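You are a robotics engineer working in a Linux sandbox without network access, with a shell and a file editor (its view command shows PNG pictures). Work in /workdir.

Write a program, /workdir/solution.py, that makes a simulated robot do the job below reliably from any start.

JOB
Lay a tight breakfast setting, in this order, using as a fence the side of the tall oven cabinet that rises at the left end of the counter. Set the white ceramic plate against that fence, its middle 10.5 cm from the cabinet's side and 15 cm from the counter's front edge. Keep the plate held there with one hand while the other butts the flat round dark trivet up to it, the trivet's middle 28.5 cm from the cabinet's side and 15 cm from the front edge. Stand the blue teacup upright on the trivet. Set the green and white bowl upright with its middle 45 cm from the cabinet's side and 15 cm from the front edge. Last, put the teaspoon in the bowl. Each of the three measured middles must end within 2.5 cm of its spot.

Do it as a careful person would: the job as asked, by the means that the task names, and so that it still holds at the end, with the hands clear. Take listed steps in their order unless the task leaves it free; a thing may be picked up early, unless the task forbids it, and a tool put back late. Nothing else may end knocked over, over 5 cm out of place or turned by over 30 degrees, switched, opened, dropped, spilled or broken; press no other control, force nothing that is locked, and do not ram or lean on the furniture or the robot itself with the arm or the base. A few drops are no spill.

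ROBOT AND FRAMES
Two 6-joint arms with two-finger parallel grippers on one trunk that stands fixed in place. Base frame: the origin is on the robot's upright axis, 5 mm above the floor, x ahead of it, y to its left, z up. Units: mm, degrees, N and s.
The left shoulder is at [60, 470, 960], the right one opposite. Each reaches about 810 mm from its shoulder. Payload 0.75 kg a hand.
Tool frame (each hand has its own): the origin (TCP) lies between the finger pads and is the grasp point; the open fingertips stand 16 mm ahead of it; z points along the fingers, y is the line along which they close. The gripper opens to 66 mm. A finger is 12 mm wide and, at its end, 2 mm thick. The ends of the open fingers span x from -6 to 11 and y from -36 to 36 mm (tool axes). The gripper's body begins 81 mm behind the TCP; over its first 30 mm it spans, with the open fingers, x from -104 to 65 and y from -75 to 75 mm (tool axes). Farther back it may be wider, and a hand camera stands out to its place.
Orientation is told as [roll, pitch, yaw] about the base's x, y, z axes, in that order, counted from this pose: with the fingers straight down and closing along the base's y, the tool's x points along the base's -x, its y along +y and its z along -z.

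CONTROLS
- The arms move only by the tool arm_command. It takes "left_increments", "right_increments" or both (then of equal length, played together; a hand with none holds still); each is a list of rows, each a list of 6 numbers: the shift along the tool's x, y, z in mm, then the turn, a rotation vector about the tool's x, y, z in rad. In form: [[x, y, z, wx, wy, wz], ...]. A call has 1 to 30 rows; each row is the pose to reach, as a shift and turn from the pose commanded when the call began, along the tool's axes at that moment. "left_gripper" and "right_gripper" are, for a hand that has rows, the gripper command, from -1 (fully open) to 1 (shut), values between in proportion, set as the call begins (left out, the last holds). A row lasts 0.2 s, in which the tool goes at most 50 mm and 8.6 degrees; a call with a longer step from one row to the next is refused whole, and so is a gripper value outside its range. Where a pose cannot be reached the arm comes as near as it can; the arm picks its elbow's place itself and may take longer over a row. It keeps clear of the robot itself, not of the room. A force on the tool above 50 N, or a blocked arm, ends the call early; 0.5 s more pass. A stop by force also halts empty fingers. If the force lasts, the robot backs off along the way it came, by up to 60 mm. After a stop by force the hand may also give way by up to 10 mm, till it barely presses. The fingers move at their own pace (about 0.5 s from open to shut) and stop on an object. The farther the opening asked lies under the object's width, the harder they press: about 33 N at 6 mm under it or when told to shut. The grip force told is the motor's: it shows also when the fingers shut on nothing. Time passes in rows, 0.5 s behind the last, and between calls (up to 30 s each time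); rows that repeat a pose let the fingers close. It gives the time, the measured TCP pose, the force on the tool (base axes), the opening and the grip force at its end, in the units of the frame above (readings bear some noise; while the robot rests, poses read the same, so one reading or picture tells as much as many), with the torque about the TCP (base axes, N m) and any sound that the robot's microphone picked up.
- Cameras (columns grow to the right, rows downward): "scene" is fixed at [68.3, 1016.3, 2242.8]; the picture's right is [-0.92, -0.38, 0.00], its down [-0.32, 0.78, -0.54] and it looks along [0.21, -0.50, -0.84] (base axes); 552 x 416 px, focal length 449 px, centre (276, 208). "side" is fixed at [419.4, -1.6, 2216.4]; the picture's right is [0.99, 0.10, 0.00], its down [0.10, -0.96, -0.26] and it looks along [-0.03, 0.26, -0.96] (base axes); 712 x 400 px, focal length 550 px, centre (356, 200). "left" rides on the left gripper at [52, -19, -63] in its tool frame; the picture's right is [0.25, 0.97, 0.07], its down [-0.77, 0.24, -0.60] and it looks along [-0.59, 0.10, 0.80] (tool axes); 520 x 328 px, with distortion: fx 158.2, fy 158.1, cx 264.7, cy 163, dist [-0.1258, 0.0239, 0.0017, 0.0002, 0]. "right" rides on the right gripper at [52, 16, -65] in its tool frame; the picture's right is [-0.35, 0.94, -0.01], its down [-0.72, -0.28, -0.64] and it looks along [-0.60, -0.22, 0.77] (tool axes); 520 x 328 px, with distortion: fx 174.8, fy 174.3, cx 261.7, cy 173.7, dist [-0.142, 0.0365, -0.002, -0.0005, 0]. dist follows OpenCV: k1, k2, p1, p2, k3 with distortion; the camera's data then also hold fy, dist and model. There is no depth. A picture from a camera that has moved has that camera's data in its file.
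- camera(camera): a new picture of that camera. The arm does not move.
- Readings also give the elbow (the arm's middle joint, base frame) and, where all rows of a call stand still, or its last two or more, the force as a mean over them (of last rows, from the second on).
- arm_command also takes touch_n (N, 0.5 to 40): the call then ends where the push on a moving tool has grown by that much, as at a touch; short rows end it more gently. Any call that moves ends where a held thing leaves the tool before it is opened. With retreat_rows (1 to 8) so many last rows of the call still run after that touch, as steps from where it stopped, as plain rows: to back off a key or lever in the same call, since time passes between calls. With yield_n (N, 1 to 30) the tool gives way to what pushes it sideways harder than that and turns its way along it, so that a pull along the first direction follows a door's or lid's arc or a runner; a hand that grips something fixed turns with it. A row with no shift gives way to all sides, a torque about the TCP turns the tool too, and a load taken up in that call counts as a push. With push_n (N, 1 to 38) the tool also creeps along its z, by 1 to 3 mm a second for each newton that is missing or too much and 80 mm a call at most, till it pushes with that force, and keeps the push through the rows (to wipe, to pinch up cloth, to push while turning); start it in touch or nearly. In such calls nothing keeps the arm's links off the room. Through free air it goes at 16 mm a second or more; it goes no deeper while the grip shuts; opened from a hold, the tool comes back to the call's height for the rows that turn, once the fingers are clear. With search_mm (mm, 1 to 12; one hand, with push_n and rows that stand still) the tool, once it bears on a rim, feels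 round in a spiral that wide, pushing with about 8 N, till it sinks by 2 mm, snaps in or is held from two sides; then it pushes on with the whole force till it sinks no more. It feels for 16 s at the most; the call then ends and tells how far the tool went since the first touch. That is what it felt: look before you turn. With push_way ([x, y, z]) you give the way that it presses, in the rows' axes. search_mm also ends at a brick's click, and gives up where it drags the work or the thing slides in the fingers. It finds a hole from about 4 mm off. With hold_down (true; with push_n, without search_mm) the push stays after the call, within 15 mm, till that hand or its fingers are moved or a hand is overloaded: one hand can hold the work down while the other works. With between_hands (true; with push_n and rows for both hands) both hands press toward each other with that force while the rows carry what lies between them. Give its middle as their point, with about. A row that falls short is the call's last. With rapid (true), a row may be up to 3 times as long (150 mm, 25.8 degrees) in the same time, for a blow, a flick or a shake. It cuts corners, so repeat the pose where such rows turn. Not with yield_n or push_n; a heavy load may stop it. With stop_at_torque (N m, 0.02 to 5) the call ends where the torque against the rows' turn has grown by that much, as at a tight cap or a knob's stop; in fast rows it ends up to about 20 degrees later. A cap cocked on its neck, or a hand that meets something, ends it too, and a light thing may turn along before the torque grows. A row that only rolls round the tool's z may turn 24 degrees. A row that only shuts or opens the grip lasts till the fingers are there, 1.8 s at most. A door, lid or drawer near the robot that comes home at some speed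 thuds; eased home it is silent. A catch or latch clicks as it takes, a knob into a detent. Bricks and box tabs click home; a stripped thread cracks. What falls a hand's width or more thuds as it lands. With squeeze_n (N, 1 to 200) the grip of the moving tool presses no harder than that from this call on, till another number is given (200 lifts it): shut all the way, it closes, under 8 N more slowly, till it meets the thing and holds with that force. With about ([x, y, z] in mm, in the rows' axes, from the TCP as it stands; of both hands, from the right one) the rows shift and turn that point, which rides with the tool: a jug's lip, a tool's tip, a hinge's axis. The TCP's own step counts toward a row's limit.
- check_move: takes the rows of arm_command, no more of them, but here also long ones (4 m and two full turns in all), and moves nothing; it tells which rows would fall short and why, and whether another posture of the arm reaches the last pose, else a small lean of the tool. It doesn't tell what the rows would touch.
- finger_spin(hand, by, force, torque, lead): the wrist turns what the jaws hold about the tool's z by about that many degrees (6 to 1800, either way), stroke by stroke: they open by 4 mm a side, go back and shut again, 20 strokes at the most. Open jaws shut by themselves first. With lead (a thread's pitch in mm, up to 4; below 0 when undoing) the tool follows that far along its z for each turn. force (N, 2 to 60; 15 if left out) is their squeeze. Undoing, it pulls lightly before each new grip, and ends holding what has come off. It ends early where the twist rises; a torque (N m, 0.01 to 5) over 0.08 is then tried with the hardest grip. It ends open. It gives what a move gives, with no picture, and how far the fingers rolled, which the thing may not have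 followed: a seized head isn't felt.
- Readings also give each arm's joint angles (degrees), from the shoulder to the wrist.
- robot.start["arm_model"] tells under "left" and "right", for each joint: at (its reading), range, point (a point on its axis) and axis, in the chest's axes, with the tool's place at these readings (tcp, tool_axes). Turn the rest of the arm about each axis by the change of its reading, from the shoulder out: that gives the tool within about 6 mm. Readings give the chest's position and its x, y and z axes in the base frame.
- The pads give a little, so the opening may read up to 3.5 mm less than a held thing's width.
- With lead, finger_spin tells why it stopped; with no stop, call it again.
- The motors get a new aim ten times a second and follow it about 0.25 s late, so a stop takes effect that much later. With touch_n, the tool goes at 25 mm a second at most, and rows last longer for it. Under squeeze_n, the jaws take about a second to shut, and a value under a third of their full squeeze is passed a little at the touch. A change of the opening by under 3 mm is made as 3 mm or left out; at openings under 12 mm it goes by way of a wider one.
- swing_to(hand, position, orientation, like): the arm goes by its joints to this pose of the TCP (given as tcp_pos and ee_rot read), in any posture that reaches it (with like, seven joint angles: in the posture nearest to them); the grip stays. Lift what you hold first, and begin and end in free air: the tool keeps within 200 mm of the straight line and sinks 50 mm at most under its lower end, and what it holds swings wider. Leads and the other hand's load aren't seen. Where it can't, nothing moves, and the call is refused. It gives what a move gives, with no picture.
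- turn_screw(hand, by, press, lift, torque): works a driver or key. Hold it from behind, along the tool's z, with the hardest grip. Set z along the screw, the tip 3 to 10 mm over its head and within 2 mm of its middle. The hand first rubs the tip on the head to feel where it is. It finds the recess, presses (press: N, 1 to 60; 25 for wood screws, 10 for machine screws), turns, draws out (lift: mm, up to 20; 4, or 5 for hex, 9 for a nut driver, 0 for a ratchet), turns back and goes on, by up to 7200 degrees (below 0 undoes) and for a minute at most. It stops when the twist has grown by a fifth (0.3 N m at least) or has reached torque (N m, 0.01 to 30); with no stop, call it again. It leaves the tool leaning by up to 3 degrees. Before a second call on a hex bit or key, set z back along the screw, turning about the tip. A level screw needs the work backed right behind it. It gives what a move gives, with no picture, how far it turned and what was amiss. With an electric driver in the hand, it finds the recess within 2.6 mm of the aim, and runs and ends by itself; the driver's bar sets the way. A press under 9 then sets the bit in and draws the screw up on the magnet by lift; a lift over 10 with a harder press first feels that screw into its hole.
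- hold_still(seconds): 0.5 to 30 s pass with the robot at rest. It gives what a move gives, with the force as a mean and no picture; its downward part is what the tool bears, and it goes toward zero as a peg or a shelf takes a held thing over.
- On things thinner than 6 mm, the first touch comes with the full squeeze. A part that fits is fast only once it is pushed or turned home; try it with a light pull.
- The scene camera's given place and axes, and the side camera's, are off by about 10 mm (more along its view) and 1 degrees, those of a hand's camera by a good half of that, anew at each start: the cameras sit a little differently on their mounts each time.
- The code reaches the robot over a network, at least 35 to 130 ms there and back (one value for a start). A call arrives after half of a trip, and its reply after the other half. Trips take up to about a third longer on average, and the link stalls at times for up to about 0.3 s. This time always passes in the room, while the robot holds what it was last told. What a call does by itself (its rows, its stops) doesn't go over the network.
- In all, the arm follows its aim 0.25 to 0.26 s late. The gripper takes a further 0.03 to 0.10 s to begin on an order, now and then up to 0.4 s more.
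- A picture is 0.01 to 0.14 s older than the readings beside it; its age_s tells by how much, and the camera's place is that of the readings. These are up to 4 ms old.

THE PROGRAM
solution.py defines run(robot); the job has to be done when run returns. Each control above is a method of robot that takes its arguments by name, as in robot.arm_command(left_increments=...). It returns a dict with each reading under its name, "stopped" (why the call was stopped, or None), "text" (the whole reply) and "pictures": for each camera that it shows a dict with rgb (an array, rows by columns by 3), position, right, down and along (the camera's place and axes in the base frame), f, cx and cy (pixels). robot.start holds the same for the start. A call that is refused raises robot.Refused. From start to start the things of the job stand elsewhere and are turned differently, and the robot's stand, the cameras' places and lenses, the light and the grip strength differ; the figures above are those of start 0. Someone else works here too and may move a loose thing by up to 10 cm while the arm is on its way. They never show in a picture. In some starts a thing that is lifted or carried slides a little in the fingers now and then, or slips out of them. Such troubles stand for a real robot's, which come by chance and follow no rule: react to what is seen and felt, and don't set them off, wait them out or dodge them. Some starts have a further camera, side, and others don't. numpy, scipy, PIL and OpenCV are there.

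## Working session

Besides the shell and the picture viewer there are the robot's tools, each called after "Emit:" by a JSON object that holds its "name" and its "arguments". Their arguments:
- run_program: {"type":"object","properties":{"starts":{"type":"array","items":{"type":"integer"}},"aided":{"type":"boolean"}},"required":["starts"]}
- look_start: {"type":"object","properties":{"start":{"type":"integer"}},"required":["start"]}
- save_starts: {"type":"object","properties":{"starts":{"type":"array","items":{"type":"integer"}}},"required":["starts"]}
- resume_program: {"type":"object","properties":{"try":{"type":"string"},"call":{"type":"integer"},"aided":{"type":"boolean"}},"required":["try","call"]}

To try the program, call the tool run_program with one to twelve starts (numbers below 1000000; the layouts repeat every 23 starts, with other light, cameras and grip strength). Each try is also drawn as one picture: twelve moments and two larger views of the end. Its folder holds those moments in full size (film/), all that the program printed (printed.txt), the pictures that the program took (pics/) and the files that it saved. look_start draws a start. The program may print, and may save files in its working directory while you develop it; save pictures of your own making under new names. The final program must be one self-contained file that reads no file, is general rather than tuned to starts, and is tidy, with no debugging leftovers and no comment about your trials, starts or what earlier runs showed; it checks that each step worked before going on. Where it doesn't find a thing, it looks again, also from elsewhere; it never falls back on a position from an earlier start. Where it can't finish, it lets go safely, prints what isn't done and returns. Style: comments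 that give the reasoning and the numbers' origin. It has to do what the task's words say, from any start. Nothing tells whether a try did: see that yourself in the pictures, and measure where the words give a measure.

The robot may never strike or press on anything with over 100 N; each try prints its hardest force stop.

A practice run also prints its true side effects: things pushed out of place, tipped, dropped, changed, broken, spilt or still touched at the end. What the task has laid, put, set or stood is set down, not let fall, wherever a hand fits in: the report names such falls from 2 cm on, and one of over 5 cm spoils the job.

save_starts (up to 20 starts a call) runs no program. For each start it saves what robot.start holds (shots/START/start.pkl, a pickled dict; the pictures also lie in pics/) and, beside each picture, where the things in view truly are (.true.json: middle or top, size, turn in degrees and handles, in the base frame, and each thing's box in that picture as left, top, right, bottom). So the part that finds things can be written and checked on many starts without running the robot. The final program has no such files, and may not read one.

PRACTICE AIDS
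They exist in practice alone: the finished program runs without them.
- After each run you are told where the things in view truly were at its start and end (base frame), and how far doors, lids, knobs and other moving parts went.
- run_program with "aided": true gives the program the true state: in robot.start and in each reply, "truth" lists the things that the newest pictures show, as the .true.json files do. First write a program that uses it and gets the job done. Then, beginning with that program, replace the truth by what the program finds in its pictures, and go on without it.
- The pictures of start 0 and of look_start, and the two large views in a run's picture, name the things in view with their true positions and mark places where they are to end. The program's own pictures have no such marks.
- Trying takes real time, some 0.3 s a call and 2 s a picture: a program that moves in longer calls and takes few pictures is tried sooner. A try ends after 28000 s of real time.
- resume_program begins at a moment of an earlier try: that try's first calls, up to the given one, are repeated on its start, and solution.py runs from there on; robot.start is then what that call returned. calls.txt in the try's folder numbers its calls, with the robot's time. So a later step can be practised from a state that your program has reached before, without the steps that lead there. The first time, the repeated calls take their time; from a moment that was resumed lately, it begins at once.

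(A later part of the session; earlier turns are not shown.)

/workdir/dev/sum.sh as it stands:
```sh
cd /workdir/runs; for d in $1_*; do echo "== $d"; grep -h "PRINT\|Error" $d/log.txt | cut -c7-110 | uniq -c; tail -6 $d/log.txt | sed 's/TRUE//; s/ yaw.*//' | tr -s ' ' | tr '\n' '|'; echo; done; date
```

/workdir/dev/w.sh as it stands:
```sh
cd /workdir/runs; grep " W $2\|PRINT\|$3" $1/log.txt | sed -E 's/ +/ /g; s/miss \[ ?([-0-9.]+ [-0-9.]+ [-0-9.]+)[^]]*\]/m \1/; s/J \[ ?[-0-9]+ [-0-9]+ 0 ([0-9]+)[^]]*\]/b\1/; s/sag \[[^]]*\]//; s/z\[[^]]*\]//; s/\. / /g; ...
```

```bash
cd /workdir/dev; sh sum.sh 028; sh w.sh 028_start9 trivet "find trivet" | head -50; for s in 9 32; do sh w.sh 028_start$s cup xxx | head -18; done
```

```text
== 028_start21
      1 noside
      1 Setback: the trivet has not come along with the fingers.
      1 Setback: the spoon is no longer seen where it was.
      1 The setting is laid.
62.169896565|plate [ 95. 158.] z[ 0. 20.] tilt 0|trivet [275. 154.] z[-2. 10.] tilt 0|cup [282. 157.] z[10. 72.] tilt 0|bowl [445. 150.] z[ 0. 68.] tilt 0|spoon [449. 176.] z[ 1. 93.] tilt 34|
== 028_start32
      1 noside
      1 Setback: the plate is no longer seen where it was.
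      1 Setback: the trivet has not come along with the fingers.
      1 The setting is laid.
62.413145189000005|plate [ 99. 157.] z[ 0. 20.] tilt 0|trivet [273. 152.] z[-2. 10.] tilt 0|cup [277. 160.] z[10. 72.] tilt 0|bowl [447. 151.] z[ 0. 71.] tilt 0|spoon [454. 117.] z[ 2. 98.] tilt 35|
== 028_start9
      1 noside
      1 Setback: the trivet has not come along with the fingers.
      1 Setback: the cup is no longer seen where it was.
     14 Setback: the spoon is nowhere to be seen.
      1 Not done: putting the spoon in its place.
493.567451247|plate [ 95. 152.] z[ 0. 20.] tilt 0|trivet [273. 147.] z[-2. 10.] tilt 0|cup [265. 162.] z[10. 72.] tilt 0|bowl [458. 149.] z[ 0. 71.] tilt 0|spoon [468. 122.] z[ 1. 97.] tilt 34|
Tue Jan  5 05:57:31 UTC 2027
PRINT noside
 find trivet OK 0.83 r75.0 [485 97 0] TRUE [488 100] tilt 0 yaw -84.0
 find trivet OK 0.83 r72.0 [487 98 0] TRUE [488 100] tilt 0 yaw -84.0
 find trivet OK 0.61 r75.0 [488 97 0] TRUE [488 100] tilt 0 yaw -84.0
 #75 mv r [573 65 9] m -0.5 2.8 2.4 b109 o 0.0 W trivet [488 100] tilt 0 yaw -84.0
 #76 mv r [570 65 14] m -1.4 3.2 -0.8 b109 o 0.0 W trivet [488 100] tilt 0 yaw -84.0
 #77 mv r [520 77 14] m -0.1 2.1 -0.5 b97 o 0.0 W trivet [448 110] tilt 0 yaw -84.0
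 find trivet OK 0.51 r75.0 [447 107 0] TRUE [448 111] tilt 0 yaw -84.0
 #81 mv r [526 75 14] m -1.5 2.3 -0.8 b99 o 0.0 W trivet [447 111] tilt 0 yaw -84.0
 #82 mv r [476 88 14] m -0.8 2.2 0.2 b86 o 0.0 W trivet [404 123] tilt 0 yaw -86.0
 find trivet OK 0.53 r72.0 [403 122 0] TRUE [403 123] tilt 0 yaw -86.0
 #86 mv r [484 94 14] m -3.2 2.8 -1.7 b86 o 0.0 W trivet [403 123] tilt 0 yaw -86.0
 #87 mv r [434 104 14] m -0.7 1.3 2 b71 o 0.0 W trivet [362 135] tilt 0 yaw -88.0
 find trivet OK 0.44 r72.0 [360 135 0] TRUE [362 135] tilt 0 yaw -88.0
 #91 mv r [442 113 14] m -2.3 1.6 -0.3 b71 o 0.0 W trivet [362 135] tilt 0 yaw -88.0
 #92 mv r [404 118 14] m -1.1 1.4 1.9 b57 o 0.0 W trivet [330 141] tilt 0 yaw -90.0
 find trivet OK 0.45 r78.0 [334 130 0] TRUE [330 141] tilt 0 yaw -90.0
 #96 mv r [402 86 14] m -1.7 1.3 0.1 b64 o 0.0 W trivet [329 142] tilt 0 yaw -90.0
 #97 mv r [372 101 14] m -2.1 2.5 0.8 b49 o 0.0 W trivet [309 155] tilt 0 yaw -91.0
 find trivet OK 0.53 r75.0 [311 149 0] TRUE [309 155] tilt 0 yaw -91.0
 #101 mv r [375 96 27] m -0.9 1.7 0.6 b51 o 0.0 W trivet [309 155] tilt 0 yaw -91.0
 #102 grip r (0,) {} 0.0 [374 95 27] W trivet [309 155] tilt 0 yaw -91.0
 #103 mv r [374 95 47] m 0.4 1 2.7 b48 o 0.0 W trivet [309 155] tilt 0 yaw -91.0
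 find trivet OK 1.16 r75.0 [311 152 0] TRUE [309 155] tilt 0 yaw -91.0
 find trivet OK 1.10 r75.0 [310 153 0] TRUE [309 155] tilt 0 yaw -91.0
 find trivet OK 0.63 r72.0 [308 156 0] TRUE [309 155] tilt 0 yaw -91.0
 #121 mv r [403 153 9] m 1 -1 3 b67 o 0.0 W trivet [309 155] tilt 0 yaw -91.0
 #122 mv r [394 157 14] m 1.2 -0.1 0.2 b62 o 0.0 W trivet [309 155] tilt 0 yaw -91.0
 #123 mv r [370 154 14] m 2.8 -2.8 -0.1 b56 o 0.0 W trivet [294 153] tilt 0 yaw -89.0
 find trivet OK 0.47 r72.0 [293 155 0] TRUE [294 153] tilt 0 yaw -89.0
 #127 mv r [375 161 14] m 0.4 -0.7 -0.8 b56 o 0.0 W trivet [294 153] tilt 0 yaw -89.0
 #128 mv r [347 155 14] m 3.6 -4 0.6 b48 o 0.0 W trivet [274 147] tilt 0 yaw -90.0
 find trivet NO 0.41 r78.0 [286 140 0] TRUE [274 147] tilt 0 yaw -90.0
PRINT Setback: the trivet has not come along with the fingers.
 #132 grip r (0,) {} 0.0 [352 158 15] W trivet [274 147] tilt 0 yaw -90.0
 #133 mv r [352 158 35] m -1.5 1.9 0.5 b44 o 0.0 W trivet [273 147] tilt 0 yaw -90.0
 find trivet OK 0.68 r72.0 [275 146 0] TRUE [273 147] tilt 0 yaw -90.0
PRINT Setback: the cup is no longer seen where it was.
 find trivet OK 0.47 r72.0 [276 146 0] TRUE [273 147] tilt 0 yaw -90.0 HELD TRUE [303 135] z[ 12 102] tilt 13 yaw -68.0
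PRINT Setback: the spoon is nowhere to be seen.
PRINT Setback: the spoon is nowhere to be seen.
PRINT Setback: the spoon is nowhere to be seen.
PRINT Setback: the spoon is nowhere to be seen.
PRINT Setback: the spoon is nowhere to be seen.
PRINT Setback: the spoon is nowhere to be seen.
PRINT Setback: the spoon is nowhere to be seen.
PRINT Setback: the spoon is nowhere to be seen.
PRINT Setback: the spoon is nowhere to be seen.
PRINT Setback: the spoon is nowhere to be seen.
PRINT Setback: the spoon is nowhere to be seen.
PRINT noside
PRINT Setback: the trivet has not come along with the fingers.
PRINT Setback: the cup is no longer seen where it was.
 #177 mv r [430 226 66] m -0.4 0.7 0.5 b64 o 32.0 W cup [450 265] tilt 0 yaw -93.0
 #178 mv r [418 241 56] m -1 0.8 0.8 b57 o 32.0 W cup [450 265] tilt 0 yaw -93.0
 #179 grip r (0,) {'squeeze': 32} 5.3 [415 240 59] W cup [446 272] tilt 9 yaw -89.0
 #180 mv r [423 232 56] m -1.3 3.1 4.7 b60 o 3.6 W cup [449 269] tilt 13 yaw -82.0
 #181 mv r [428 226 88] m -0.2 1 -8.6 b61 o 3.6 W cup [456 263] tilt 12 yaw -83.0
 #182 mv r [428 226 88] m -1.8 0.8 -7.2 b61 o 3.6 W cup [456 261] tilt 12 yaw -83.0
 #183 mv r [428 226 88] m -1.2 0.5 -2.8 b61 o 3.6 W cup [456 262] tilt 12 yaw -83.0
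 #184 mv r [428 226 88] m -1.2 -0.1 1 b61 o 3.6 W cup [457 262] tilt 12 yaw -83.0
 #185 mv r [279 97 88] m -2.5 1.5 6.6 b61 o 3.6 W cup [299 134] tilt 14 yaw -68.0
 #186 mv r [279 97 88] m -1.4 -1.9 -1.5 b62 o 3.6 W cup [302 135] tilt 13 yaw -68.0
 #190 mv r [253 118 81] m -2.2 -0.3 1.3 b41 o 3.6 W cup [273 158] tilt 12 yaw -68.0
 #191 mv r [253 118 71] m 0.2 -1.2 -1 b42 o 3.6 W cup [274 159] tilt 12 yaw -67.0
 #192 mv r [253 118 62] m -1.1 1.4 3.3 b43 o 3.6 W cup [272 158] tilt 13 yaw -68.0
 #193 mv r [251 117 66] m -0.1 0.5 -0.1 b43 o 3.6 W cup [271 158] tilt 13 yaw -68.0
 #194 grip r (32,) {} 31.7 [250 117 67] W cup [265 161] tilt 2 yaw -65.0
PRINT noside
PRINT Setback: the plate is no longer seen where it was.
PRINT Setback: the trivet has not come along with the fingers.
 #175 mv l [452 229 66] m 0.2 -1.3 1.2 b49 o 31.7 W cup [451 268] tilt 0 yaw -97.0
 #176 mv l [469 238 56] m 0.8 1.2 2.5 b39 o 31.7 W cup [452 269] tilt 0 yaw -97.0
 #177 grip l (0,) {'squeeze': 32} 7.8 [469 238 58] W cup [447 271] tilt 5 yaw -88.0
 #178 mv l [438 212 56] m -0.6 -1 1.8 b61 o 7.8 W cup [420 244] tilt 5 yaw -89.0
 #179 mv l [432 207 88] m -0.6 0.4 -8.4 b62 o 7.8 W cup [411 238] tilt 4 yaw -89.0
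 #180 mv l [432 207 88] m -0.6 -0.7 -2 b62 o 7.5 W cup [413 238] tilt 4 yaw -89.0
 #181 mv l [312 135 88] m -0.5 -1.3 1 b102 o 7.5 W cup [277 157] tilt 6 yaw -58.0
 #185 mv l [312 135 81] m -0.2 -0.4 1.8 b104 o 7.3 W cup [280 152] tilt 5 yaw -59.0
 #186 mv l [312 135 71] m -0.4 0.9 1.6 b104 o 7.3 W cup [279 152] tilt 4 yaw -59.0
 #187 mv l [312 135 62] m -0.2 -0.3 5.7 b105 o 7.3 W cup [280 153] tilt 5 yaw -60.0
 #188 mv l [312 135 56] m -0 -1.4 11.2 b105 o 7.3 W cup [281 154] tilt 6 yaw -60.0
 #189 mv l [313 135 69] m 0.8 0.3 -0.9 b105 o 7.3 W cup [281 154] tilt 6 yaw -60.0
 #190 grip l (32,) {} 32.5 [313 136 68] W cup [277 160] tilt 0 yaw -68.0
PRINT The setting is laid.
```

```bash
cd /workdir/dev; wc -l p*.py log_tail.py; cat p0_head.py p1_view.py
```

```text
   80 p0_head.py
  313 p1_view.py
  248 p2_find.py
  172 p3_arm.py
   82 p4_plan.py
  250 p5_scene.py
  358 p6_job.py
   68 log_tail.py
 1571 total
import itertools
from dataclasses import dataclass, replace

import cv2
import numpy as np
from scipy import ndimage
from scipy.optimize import least_squares
from scipy.spatial.transform import Rotation

DEBUG = {}
UP = np.array([0.0, 0.0, 1.0])
FINGERS_DOWN = np.diag([-1.0, 1.0, -1.0])  # tool axes at roll = pitch = yaw = 0


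class Setback(Exception):
    """An attempt went wrong, but another may succeed."""


class Trouble(Exception):
    """The job can't be finished."""


def unit(v):
    return np.asarray(v, float) / np.linalg.norm(v)


def heading(degrees):
    return np.array([np.cos(np.radians(degrees)), np.sin(np.radians(degrees)), 0.0])


def azimuth(v):
    return float(np.degrees(np.arctan2(v[1], v[0])))


def turn(axis, degrees):
    return Rotation.from_rotvec(unit(axis) * np.radians(degrees)).as_matrix()


def flat(v):
    return np.array([v[0], v[1], 0.0])


def apart(a, b):
    return float(np.hypot(a[0] - b[0], a[1] - b[1]))


def pose(position, axes):
    matrix = np.eye(4)
    matrix[:3, :3], matrix[:3, 3] = axes, position
    return matrix


def shifted(matrix, by):
    return pose(matrix[:3, 3] + by, matrix[:3, :3])


def nudged(matrix, step):
    """The pose shifted by step[:3] (mm) and turned on the spot by step[3:] (degrees)."""
    spin = Rotation.from_rotvec(np.radians(step[3:])).as_matrix()
    return pose(matrix[:3, 3] + step[:3], spin @ matrix[:3, :3])


def difference(a, b):
    """The step that nudges pose b onto pose a."""
    spin = Rotation.from_matrix(a[:3, :3] @ b[:3, :3].T).as_rotvec()
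    return np.r_[a[:3, 3] - b[:3, 3], np.degrees(spin)]


def apply(matrix, points):
    return np.asarray(points) @ matrix[:3, :3].T + matrix[:3, 3]


def blur(image, sigma):
    return cv2.GaussianBlur(image, (0, 0), sigma)


def disc(radius):
    return cv2.getStructuringElement(cv2.MORPH_ELLIPSE, (2 * int(radius) + 1,) * 2)


def crest(three):
    """Where the parabola through three neighbouring values is highest, from the middle one."""
    return np.clip((three[0] - three[2]) / (2 * (three[0] - 2 * three[1] + three[2]) - 1e-9), -1, 1)


class Grid:
    """A level raster in the base frame: rows run along x, columns along y."""

    def __init__(self, low, high, cell):
        self.low, self.cell = np.array(low[:2], float), cell
        self.x, self.y = np.meshgrid(np.arange(low[0], high[0] + cell / 2, cell),
                                     np.arange(low[1], high[1] + cell / 2, cell), indexing="ij")
        self.shape = self.x.shape

    @classmethod
    def around(cls, middle, half, cell):
        return cls(np.asarray(middle) - half, np.asarray(middle) + half, cell)

    def points(self, z):
        return np.dstack([self.x, self.y, np.full(self.shape, z)])

    def distances(self, point):
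        return np.hypot(self.x - point[0], self.y - point[1])

    def place(self, index):
        return self.low + self.cell * np.asarray(index, float)

    def peak(self, image):
        """An image's highest value, and its place to a fraction of a cell."""
        i, j = np.add(np.unravel_index(image[1:-1, 1:-1].argmax(), np.subtract(self.shape, 2)), 1)
        return float(image[i, j]), self.place((i + crest(image[i - 1:i + 2, j]), j + crest(image[i, j - 1:j + 2])))

    def sample(self, image, points):
        index = (np.asarray(points)[..., :2] - self.low) / self.cell
        return ndimage.map_coordinates(image, np.moveaxis(index, -1, 0), order=1, mode="nearest")


# All that lies ahead of the robot and within either arm's reach.
AHEAD = Grid((120, -900), (1000, 1100), 2.0)


# The corners of the open fingertips that a hand's camera sees farthest out (tool axes).
TIP_CORNERS = np.array([[6.0, -34.0, 16.0], [6.0, 34.0, 16.0]])


class View:
    """One picture with its lens and pose.

    given is the pose that was told for what carries the camera (the tool, or a fixed camera
    itself), mount the camera's pose on it, and error the step from given to the truth.
    """

    def __init__(self, name, picture, tool=None):
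        self.name, self.on_hand = name, tool is not None
        self.rgb = np.asarray(picture["rgb"], np.float32)
        self.focal = np.array([picture["f"], picture.get("fy", picture["f"])])
        self.centre = np.array([picture["cx"], picture["cy"]]) - 0.5  # pixel middles at integers
        self.dist = np.array(picture.get("dist", np.zeros(5)), float)
        axes = np.column_stack([picture["right"], picture["down"], picture["along"]])
        self.pose = pose(picture["position"], Rotation.from_matrix(axes).as_matrix())
        self.given = tool if self.on_hand else self.pose
        self.mount = np.linalg.inv(self.given) @ self.pose
        self.error = np.zeros(6)
        self.white = np.log(np.percentile(self.rgb, 75, axis=(0, 1)) + 12)  # until the counter is known
        # The usual size of that error (mm and degrees), from the robot's description.
        self.doubt = np.repeat([4.0, 2.5] if self.on_hand else [10.0, 0.7], 3)

    def pose_with(self, error):
        return nudged(self.given, error) @ self.mount

    def correct(self, error):
        self.error, self.pose = error, self.pose_with(error)

    def project(self, points):
        """Pixels of base-frame points, and which of them fall in the picture."""
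        local = (points - self.pose[:3, 3]) @ self.pose[:3, :3]
        depth = np.maximum(local[..., 2], 1.0)
        x, y = local[..., 0] / depth, local[..., 1] / depth
        k1, k2, p1, p2, k3 = self.dist
        r2 = x * x + y * y
        gain = 1 + r2 * (k1 + r2 * (k2 + r2 * k3))
        pixels = np.stack([x * gain + 2 * p1 * x * y + p2 * (r2 + 2 * x * x),
                           y * gain + 2 * p2 * x * y + p1 * (r2 + 2 * y * y)], -1)
        pixels = pixels * self.focal + self.centre
        # Far off the axis the lens polynomial folds back into the picture.
        seen = (r2 < 6) & (1 + r2 * (3 * k1 + 5 * k2 * r2) > 0.2) & (local[..., 2] > 1)
        rows, columns = self.rgb.shape[:2]
        seen &= (pixels[..., 0] >= 0) & (pixels[..., 0] <= columns - 1)
        seen &= (pixels[..., 1] >= 0) & (pixels[..., 1] <= rows - 1)
        return pixels, seen

    def colours(self, points):
        """Log colours at a 2-D array of points; logs make contrast independent of the light."""
        pixels, seen = self.project(points)
        pixels = np.clip(pixels, -1, 4000).astype(np.float32)
        rgb = cv2.remap(self.rgb, pixels, None, cv2.INTER_CUBIC, borderMode=cv2.BORDER_REPLICATE)
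        return np.log(np.maximum(rgb, 0) + 12), seen  # the offset quiets the grain in black

    def rays(self, points):
        """Unit directions to base-frame points, in the camera's own axes."""
        local = (points - self.pose[:3, 3]) @ self.pose[:3, :3]
        return local / np.linalg.norm(local, axis=-1, keepdims=True)

    def grain(self, points):
        """Roughly how many mm of a level surface one pixel covers at these points."""
        offset = points - self.pose[:3, 3]
        depth = np.maximum(offset @ self.pose[:3, 2], 1.0)
        slant = np.linalg.norm(offset, axis=-1) / np.maximum(-offset[..., 2], 1.0)
        return depth * slant / self.focal[0]


def sight_fingertips(view, light):
    """The camera's shift (tool axes) that puts the ends of the two black shapes on the fingertips."""
    z, y = np.meshgrid(np.arange(-25, 65, 0.25), np.arange(-70, 70, 0.25), indexing="ij")
    plane = np.dstack([np.full(z.shape, TIP_CORNERS[0, 0]), y, z])
    pixels = view.project(apply(view.given, plane))[0].astype(np.float32)
    light = cv2.remap(light, pixels, None, cv2.INTER_LINEAR, borderValue=1)
    near_black = cv2.dilate((light < 0.36).astype(np.uint8), disc(8)) > 0  # shadows are only grey
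    labels, _ = ndimage.label(near_black & (light < 0.55))
    fingers = sorted(set(labels[0]) - {0}, key=lambda label: -np.sum(labels[0] == label))[:2]
    if len(fingers) < 2 or np.isin(labels[-1], fingers).any():
        return None
    tips = [plane[(labels == f) & (z > z[labels == f].max() - 1)].mean(0) for f in fingers]
    camera = view.mount[:3, 3]
    rays = np.array([unit(tip - camera) for tip in sorted(tips, key=lambda tip: tip[1])])
    fit = least_squares(lambda error: np.cross(TIP_CORNERS - camera - error, rays).ravel(), np.zeros(3))
    return fit.x if np.abs(fit.fun).max() < 0.8 and np.linalg.norm(fit.x) < 35 else None


def mount_error(views):
    """How far (tool axes) a hand's camera sits from its given place; None if it can't be told yet.

    The views show the open fingers, which are black in all of them. Something dark behind a finger
    makes it look longer, so the answer has to stand also without each pixel's lightest view.
    """
    lights = np.sort([view.rgb.max(2) / np.percentile(view.rgb.max(2), 80) for view in views], axis=0)
    errors = [sight_fingertips(views[-1], light) for light in lights[-2:]]
    errors = [error for error in errors if error is not None]
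    return errors[1] if len(errors) == 2 and np.linalg.norm(errors[0] - errors[1]) < 2 else None


def on_level(camera, rays, z):
    """Where rays (in the axes of a camera pose) meet the height z."""
    ways = rays @ camera[:3, :3].T
    return camera[:3, 3] + ways * ((z - camera[2, 3]) / np.minimum(ways[..., 2:], -1e-3))


def speckles(view, z):
    """The counter's dark specks as this view shows them on AHEAD, and a weight for each cell.

    The smaller curvature of the brightness answers to spots, but not to edges or shadows.
    """
    points = AHEAD.points(z)
    colours, seen = view.colours(points)
    grey = blur(colours.mean(2), 2.0)
    a, b, c = (cv2.Sobel(grey, -1, *order) / 4 for order in ((2, 0), (1, 1), (0, 2)))
    spots = (a + c) / 2 - np.hypot((a - c) / 2, b)
    grain = view.grain(points)
    seen &= grain < 7  # the specks are 3 to 10 mm across
    if seen.any():
        seen &= grey > np.percentile(grey[seen], 90) - 0.8  # not the black robot or the trivet
    seen = cv2.erode(seen.astype(np.float32), disc(4))
    spots = np.clip(spots, -0.0012, 0.0075)  # so that no single strong spot decides a match
    spots -= blur(spots * seen, 8) / np.maximum(blur(seen, 8), 1e-3)
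    return 100 * spots * seen, (seen / np.maximum(grain, 1.5) ** 2).astype(np.float32)


def match_patches(new, known, search, half=17):
    """Cells of two speckle images that show the same patch of counter: two arrays of indices."""
    (image, weight), (reference, known_weight) = new, known
    size = 2 * half + 1
    filled = cv2.blur(((weight > 0) & (known_weight > 0)).astype(np.float32), (size, size))
    rim = half + search
    filled[:rim] = filled[-rim:] = filled[:, :rim] = filled[:, -rim:] = 0
    stride = int(np.clip(np.sqrt((filled > 0.6).sum() / 300), 6, half))
    here, there = [], []
    for i, j in np.argwhere(filled[::stride, ::stride] > 0.6) * stride:
        patch = image[i - half:i + half + 1, j - half:j + half + 1]
        window = reference[i - rim:i + rim + 1, j - rim:j + rim + 1]
        score = cv2.matchTemplate(window, patch, cv2.TM_CCOEFF_NORMED)
        a, b = np.unravel_index(score.argmax(), score.shape)
        if 0.42 < score[a, b] and 0 < a < 2 * search and 0 < b < 2 * search:
            here.append((i, j))
            there.append((i + a - search + crest(score[a - 1:a + 2, b]),
                          j + b - search + crest(score[a, b - 1:b + 2])))
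    return np.reshape(here, (-1, 2)).astype(float), np.reshape(there, (-1, 2))


class SpeckleMap:
    """The counter's speckle pattern, gathered from this start's pictures.

    Matching a picture to it gives the camera's true pose over the counter, and so the hand's.
    """

    def __init__(self, z):
        self.z = z
        self.bare, self.witnesses = np.zeros(AHEAD.shape, bool), []
        self.clear()

    def clear(self):
        self.total, self.weight = np.zeros((2, *AHEAD.shape), np.float32)

    def add(self, view):
        image, weight = speckles(view, self.z)
        self.total += image * weight
        self.weight += weight

    def confirm(self, view):
        """Mark as bare where this view and one from elsewhere show the same specks."""
        image, _ = speckles(view, self.z)
        strength, eye = np.sqrt(blur(image * image, 6) + 0.003), view.pose[:3, 3]
        for other, other_strength, other_eye in self.witnesses:
            if np.linalg.norm(eye - other_eye) > 60:
                self.bare |= blur(image * other, 6) > 0.5 * strength * other_strength
        self.witnesses.append((image, strength, eye))

    def lift(self, index):
        return np.c_[AHEAD.place(index), np.full(len(index), self.z)]

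    def align(self, view, guess, search):
        """One round of matching and pose fitting; gives the number of patches that agree."""
        known = self.total / np.maximum(self.weight, 1e-6), self.weight
        here, there = match_patches(speckles(view, self.z), known, search)
        if len(here) < 10:
            return 0
        _, agree = cv2.findHomography(here, there, cv2.RANSAC, 2.0 if search > 8 else 1.0)
        agree = agree.ravel() > 0
        if agree.sum() < 10:
            return 0
        rays, targets = view.rays(self.lift(here[agree])), self.lift(there[agree])
        weight = 1 / np.maximum(view.grain(targets), 1.0)[:, None]

        def misfit(error):
            miss = on_level(view.pose_with(error), rays, self.z) - targets
            return np.r_[(miss[:, :2] * weight).ravel(), (error - guess) / view.doubt]

        fit = least_squares(misfit, view.error, loss="soft_l1")
        view.correct(fit.x)
        view.white = np.median(view.colours(targets[None])[0][0], axis=0)
        return int((np.hypot(*fit.fun[:-6].reshape(-1, 2).T) < 1.5).sum())

    def locate(self, view):
        """Correct the view's pose; gives the number of patches that agree, 0 if they are too few."""
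        guess, best = view.error, (0, view.error)
        for yaw in (0, 5, -5):  # patches only match while they are turned by a few degrees
            view.correct(guess + [0, 0, 0, 0, 0, yaw])
            count = self.align(view, guess, 28) and self.align(view, guess, 8) and self.align(view, guess, 3)
            if count > best[0] and (count >= 50 or np.all(np.abs(view.error - guess) < 5 * view.doubt)):
                best = count, view.error
            if best[0] >= 50:
                break
        count, error = best if best[0] >= 25 else (0, guess)
        view.correct(error)
        return count

    def adjust(self, views):
        """Fit all poses and the counter's height together, so that their errors average out."""
        images = [speckles(view, self.z) for view in views]
        pairs = []
        for a, b in itertools.combinations(range(len(views)), 2):
            here, there = (self.lift(index) for index in match_patches(images[a], images[b], 3))
            if len(here) >= 10:
                grain = np.hypot(views[a].grain(here), views[b].grain(there))[:, None]
                pairs.append((a, b, views[a].rays(here), views[b].rays(there), grain))
        if not pairs:
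            return
        doubts = np.array([view.doubt for view in views])
        # One arm's error is much the same in all its views, so their spacing gives a good scale.
        alike = 0.85 * np.array([[a.name == b.name for a in views] for b in views]) + 0.15 * np.eye(len(views))
        unlikeliness = np.linalg.inv(np.linalg.cholesky(alike))
        mean_height = np.mean([view.pose[2, 3] for view in views]) - self.z

        def misfit(x):
            errors, z = x[:-1].reshape(-1, 6), x[-1]
            poses = [view.pose_with(error) for view, error in zip(views, errors)]
            # Dividing by the scale keeps the fit from shrinking the scene to shrink its misses.
            scale = (np.mean([p[2, 3] for p in poses]) - z) / mean_height
            miss = np.concatenate([(on_level(poses[a], ra, z) - on_level(poses[b], rb, z))[:, :2] / grain
                                   for a, b, ra, rb, grain in pairs]).ravel() * 2 / scale
            return np.r_[miss / (1 + miss * miss) ** 0.35, (unlikeliness @ (errors / doubts)).ravel()]

        start = np.r_[np.ravel([view.error for view in views]), self.z]
        x = least_squares(misfit, start, x_scale="jac", max_nfev=40).x
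        self.z = x[-1]
        self.clear()
        for view, error in zip(views, x[:-1].reshape(-1, 6)):
            view.correct(error)
            self.add(view)


def spot_trivet(view, z):
    """The trivet in one uncorrected view, as (score, place): a dark disc with light all round."""
    grid = Grid((150, -800), (850, 900), 4.0)
    colours, seen = view.colours(grid.points(z + 10))
    grey = np.where(seen, blur(colours.mean(2), 0.8), np.nan)
    pad = 32
    padded = np.pad(grey, pad, constant_values=np.nan)

    def at(radius, degrees):
        i, j = np.round(heading(degrees)[:2] * radius / grid.cell).astype(int) + pad
        return padded[i:i + grid.shape[0], j:j + grid.shape[1]]

    best = (0.0, np.zeros(3))
    for radius in (66, 75, 84):  # the height is only guessed, so the size is too
        votes = [np.clip((at(radius + 13, a) - np.fmax(at(radius - 13, a), at(radius / 3, a))) / 0.6, -0.5, 1)
                 for a in range(0, 360, 15)]
        score = blur(np.nan_to_num(votes).mean(0), 1.0)
        index = np.unravel_index(score.argmax(), grid.shape)
        if score[index] > best[0]:
            best = float(score[index]), np.r_[grid.place(index), z]
    return best
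```

```bash
cd /workdir/dev; cat p2_find.py
```

```text
@dataclass
class Thing:
    """Something seen: the middle of its foot, its size, and where its handle points."""
    place: np.ndarray
    radius: float
    height: float
    score: float
    handle: np.ndarray = None

    def lies_like(self, other):
        turned = self.height < 30 and self.handle is not None and self.handle @ other.handle < 0.97
        return apart(self.place, other.place) < 14 and not turned


@dataclass
class Counter:
    """The corner of the front edge and the fence, and the ways to the right and to the back."""
    corner: np.ndarray
    right: np.ndarray
    back: np.ndarray

    def at(self, from_fence, from_edge, height=0.0):
        return self.corner + from_fence * self.right + from_edge * self.back + height * UP

    def measure(self, points):
        return (points - self.corner) @ np.column_stack([self.right, self.back, UP])


def correlate(image, kernel):
    return cv2.filter2D(np.ascontiguousarray(image, np.float32), -1, kernel.astype(np.float32))


def offsets(reach, cell):
    """A kernel's cells as complex numbers x + iy, in mm from its middle."""
    line = cell * np.arange(-int(reach / cell), int(reach / cell) + 1)
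    return line[:, None] + 1j * line


def mean_over(image, mask):
    return correlate(image, mask / mask.sum())


def slope_of(image):
    return (cv2.Sobel(image, -1, 0, 1) + 1j * cv2.Sobel(image, -1, 1, 0)) / 8


def edges(view, grid, z):
    """A view laid on the height z: its edges, its log colours and where it shows anything.

    An edge is its slope squared as a complex number, so dark-to-light and light-to-dark count
    alike. Its strength levels off at about 1 % a cell, as white rims on the counter are faint.
    """
    colours, seen = view.colours(grid.points(z))
    colours = blur(colours, 0.9)
    square = (slope_of(colours) ** 2).mean(2)
    seen = cv2.erode(seen.astype(np.float32), disc(3))
    return square / (np.abs(square) + 0.012 ** 2) * seen, colours - view.white, seen


def darkness(colours):
    """0 for the counter and the crockery, 1 for the trivet and the robot."""
    return np.clip((-0.55 - colours.max(-1)) / 0.35, 0, 1)


def blueness(colours):
    """0 for all that is grey, teal or black, 1 for the cup's glaze."""
    tint = np.minimum(colours[..., 2] - colours[..., 1], 0.7 * (colours[..., 2] - colours[..., 0]))
    return np.clip((tint - 0.2) / 0.15, 0, 1) * (colours[..., 2] > -1.1)


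def find_line(slopes, shown, near, normal, span, length, yaws):
    """The first long, straight rise in brightness along normal: a point on it and its own normal.

    Lines farther out are drawers, floor tiles or panels.
    """
    distances, along = np.arange(*span, 1.0), np.arange(*length, 3.0)
    normals = [turn(UP, yaw) @ normal for yaw in np.arange(-yaws, yaws + 0.1, 0.25)]
    scores = []
    for n in normals:
        points = near + distances[:, None, None] * n + along[:, None] * np.cross(n, UP)
        rise = (AHEAD.sample(slopes, points) * complex(n[0], -n[1])).real
        scores.append(rise.mean(1) / (AHEAD.sample(shown, points).mean(1) + 0.5))
    scores = scores - ndimage.grey_opening(scores, (1, 15)).clip(0) / 2  # shadows set in more gently
    row = np.max(scores, axis=1).argmax()
    profile = scores[row]
    peaks = (profile == ndimage.maximum_filter1d(profile, 13)) & (profile > max(0.15, 0.6 * profile.max()))
    DEBUG.setdefault('line', []).append((profile[peaks.argmax()], profile[:max(1,peaks.argmax()-12)].max(), profile.max()))
    return (near + distances[peaks.argmax()] * normals[row], normals[row]) if peaks.any() else None


def find_counter(views, z, trivet):
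    """The front edge is where its light chamfer begins; the fence where the top turns dark."""
    slopes, shown = np.zeros(AHEAD.shape, complex), np.zeros(AHEAD.shape)
    for view in views:
        colours, seen = view.colours(AHEAD.points(z))
        seen = cv2.erode(seen * (1 - darkness(blur(colours, 2) - view.white)), disc(2))
        slope = slope_of(blur(colours.mean(2), 0.9))
        slopes += seen * slope / np.hypot(np.abs(slope), 0.04)
        shown += seen

    def lines(outer, play):
        edge = find_line(slopes, shown, *outer, (-26, 4), (-250, 450), play) or (outer[0] - 7 * outer[1], outer[1])
        return edge, find_line(-slopes, shown, edge[0], np.cross(edge[1], UP), (200, 750), (0, 330), play)

    # The light band's outer end shows best, but with the front face it lies up to 15 mm too far out.
    outer = find_line(-slopes, shown, np.r_[trivet[:2], z], heading(180), (0, 260), (-250, 450), 14)
    edge, fence = lines(outer, 2) if outer else (None, None)
    if fence is None:
        return None
    # Any one of the three lines may be a degree off: seek the two again in the middle one's direction.
    back = heading(np.median([azimuth(-outer[1]), azimuth(-edge[1]), azimuth(fence[1]) - 90]))
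    edge, fence = lines((edge[0] - 9 * back, -back), 0)
    return fence and Counter(fence[0], np.cross(back, UP), back)


# Rim radius and height. Bowls come in several sizes, about 0.91 times as high as their radius.
RIMS = {"plate": [(r, 20.0) for r in (95.0, 97.0, 99.0, 101.0, 103.0)],
        "trivet": [(r, 9.0) for r in (72.0, 75.0, 78.0)],
        "cup": [(r, 62.0 * r / 42) for r in (40.0, 42.0, 44.0)],
        "bowl": [(r, 0.91 * r) for r in np.arange(65.0, 84, 2)],
        "jar": [(0.265 * height, height) for height in np.arange(113.0, 141, 3)]}


def looks_like(name, colours, seen, radius, cell):
    """From 0 to 1: whether the colours in and round a rim of this radius suit the thing."""
    away = np.abs(offsets(radius + 32, cell))
    inside, around = away < radius - 8, (away > radius + 2) & (away < radius + 32)
    if name == "trivet":
        dark = mean_over(darkness(colours) * seen, inside) / (mean_over(seen, inside) + 0.02)
        return np.clip((dark - 0.2) / 0.4, 0, 1)  # the cup may cover a third of it
    if name == "jar":  # the honey jar's lid is golden
        return mean_over(np.clip((colours[..., 0] - colours[..., 2] - 0.25) / 0.2, 0, 1) * seen, inside)
    plain = 1 - mean_over(np.clip(np.ptp(colours, axis=2) / 0.2 - 1.5, 0, 1) * seen, inside)
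    if name == "cup":
        light = 1 - mean_over(darkness(colours) * seen, inside) ** 2
        return plain * light * np.clip(0.4 + mean_over(blueness(colours) * seen, around) / 0.03, 0, 1)
    return plain


def find_round(name, views, z, grid, allowed):
    """The best fitting rim of this kind of thing, standing on the height z, in all views at once."""
    best = None
    for radius, height in RIMS[name]:
        spokes = offsets(radius + 6, grid.cell)
        ring = np.exp(-0.5 * ((np.abs(spokes) - radius) / 1.6) ** 2)
        kernel = ring / ring.sum() * np.exp(2j * np.angle(spokes))
        fit, shown = 0.0, 0.35  # a glimpse of a third of a rim shall count as half a find
        for view in views:
            field, colours, seen = edges(view, grid, z + height)
            if name != "trivet":
                seen = seen * (1 - cv2.erode(darkness(colours), disc(2)))
            rim = correlate(field.real * seen, kernel.real) + correlate(field.imag * seen, kernel.imag)
            fit = fit + rim * looks_like(name, colours, seen, radius, grid.cell)
            shown = shown + mean_over(seen, ring)
        score, place = grid.peak(allowed * fit / shown)
        DEBUG[name] = fit / shown if best is None else np.maximum(DEBUG[name], fit / shown)
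        if best is None or score > best.score:
            best = Thing(np.r_[place, z], radius, height, score)
    return best


def passing(view, points, middle):
    """How far from middle the sight lines to these points cross its height."""
    eye = view.pose[:3, 3]
    return np.linalg.norm(eye - middle + (points - eye) * (middle[2] - eye[2]) / (points[..., 2:] - eye[2]), axis=-1)


def past_thing(view, points, thing, foot, margin):
    """Where the sight lines miss a thing that narrows downward to this share of its rim."""
    return np.all([passing(view, points, thing.place + share * thing.height * UP)
                   > thing.radius * (foot + (1 - foot) * share) + margin for share in np.linspace(0, 1, 7)], axis=0)


def past_robot(view, colours):
    """Where a view laid on a 2 mm grid doesn't show the robot: black, and wider than the spoon's head."""
    dark = cv2.morphologyEx((darkness(colours - view.white) > 0.5).astype(np.uint8), cv2.MORPH_OPEN, disc(2))
    if not view.on_hand:
        dark = cv2.morphologyEx(dark, cv2.MORPH_CLOSE, disc(4))  # the hand's housing has slots
    robot = ndimage.binary_dilation(cv2.erode(dark, disc(8)), iterations=30, mask=dark)
    return ~ndimage.binary_dilation(robot, disc(2))


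def find_handle(views, cup):
    """Where the cup's handle points: the side on which there is blue beside the cup's outline."""
    ways = np.array([heading(a) for a in range(0, 360, 5)])
    loop = np.array([(50, 52), (58, 52), (65, 46), (66, 38), (62, 28), (54, 21)])  # radius, height
    points = cup.place + ways[:, None] * loop[:, :1] + loop[:, 1:] * UP
    votes = np.zeros(len(ways))
    for view in views:
        colours, seen = view.colours(points)
        colours -= view.white
        blue = blueness(colours)
        seen &= past_thing(view, points, cup, foot=0.75, margin=4)
        votes += (seen * (blue - 0.4 * (1 - blue) * (1 - darkness(colours)))).sum(1)
    return ways[ndimage.gaussian_filter1d(votes, 1.5, mode="wrap").argmax()]


def fine_detail(view, points):
    """Signs of polished steel on a 2 mm grid: where the view shows anything, glitter, and thin lines.

    Taking off a 30 mm median removes shadows and the outlines of larger things.
    """
    colours, seen = view.colours(points)
    grey = blur(colours.mean(2), 0.6)
    coarse = cv2.medianBlur(np.clip(grey * 80 - 195, 0, 255).astype(np.uint8), 15) / np.float32(80)
    slope = slope_of(grey - coarse)
    glitter = np.clip((np.abs(slope) - 0.05) / 0.1, 0, 1)  # harsher than all but a few of the counter's specks
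    return seen & past_robot(view, colours), glitter, slope ** 2 / (np.abs(slope) ** 2 + 0.015 ** 2)


def spoon_in_bowl(view, bowl):
    """Whether the bowl's smooth inside shows the spoon's glitter."""
    grid = Grid.around(bowl.place, 130, 2.0)
    points = grid.points(bowl.place[2] + 25)
    seen, glitter, _ = fine_detail(view, points)
    seen = ndimage.binary_erosion(seen, disc(4))
    seen &= passing(view, points, bowl.place + bowl.height * UP) < bowl.radius - 14
    return (seen * glitter).sum() * grid.cell ** 2 > 700  # square mm; the head alone covers about 1000


def find_spoon(views, z, grid, allowed, others, expected):
    """The spoon: a glittering oval head with thin lines running on from it, clear of the other things."""
    points, sums = grid.points(z + 6), 0.0
    for view in views:
        seen, glitter, lines = fine_detail(view, points)
        for name, thing in others.items():
            seen &= past_thing(view, points, thing, foot=0.5 if name == "bowl" else 1, margin=12)
        sums = sums + seen * np.array([seen, glitter, lines])
    shown = sums[0].real + 0.3
    hidden, glitter, lines = 0.3 / shown, sums[1].real / shown, sums[2] / shown

    def rate(length, yaw):
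        cells = offsets(length / 2 + 20, grid.cell) * np.exp(-1j * np.radians(yaw)) * 140 / length
        along, across = cells.real, np.abs(cells.imag)  # for a 140 mm spoon, whose head is 44 by 29 mm
        oval, stem = np.hypot((along + 48) / 22, across / 14.5), (along > -20) & (along < 68)
        head = mean_over(glitter, oval < 1) - mean_over(glitter, (oval > 1.3) & (oval < 1.8))
        head += 0.3 * mean_over(hidden, oval < 1) ** 2  # a hidden head speaks neither for nor against
        lengthwise = -(lines * np.exp(-2j * np.radians(yaw))).real
        handle, flanks = (mean_over(lengthwise, stem & band) for band in (across < 6.5, np.abs(across - 18) < 4))
        fit = 2 / (1 / head.clip(1e-3) + 1 / (1.5 * (handle - flanks.clip(0))).clip(1e-3))
        if expected and expected.radius and expected.handle @ heading(yaw) > 0.98:  # less proof will do just as it last lay
            fit *= np.clip(2 - grid.distances(expected.place) / 25, 1, 1.4)
        score, place = grid.peak(allowed * fit)
        return Thing(np.r_[place, z], length / 2, 14.0, score, heading(yaw))

    rough = max((rate(140, yaw) for yaw in range(0, 360, 6)), key=lambda spoon: spoon.score)
    return max((rate(length, azimuth(rough.handle) + yaw) for length in (130, 140, 150) for yaw in (-2, 0, 2)),
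               key=lambda spoon: spoon.score)
```

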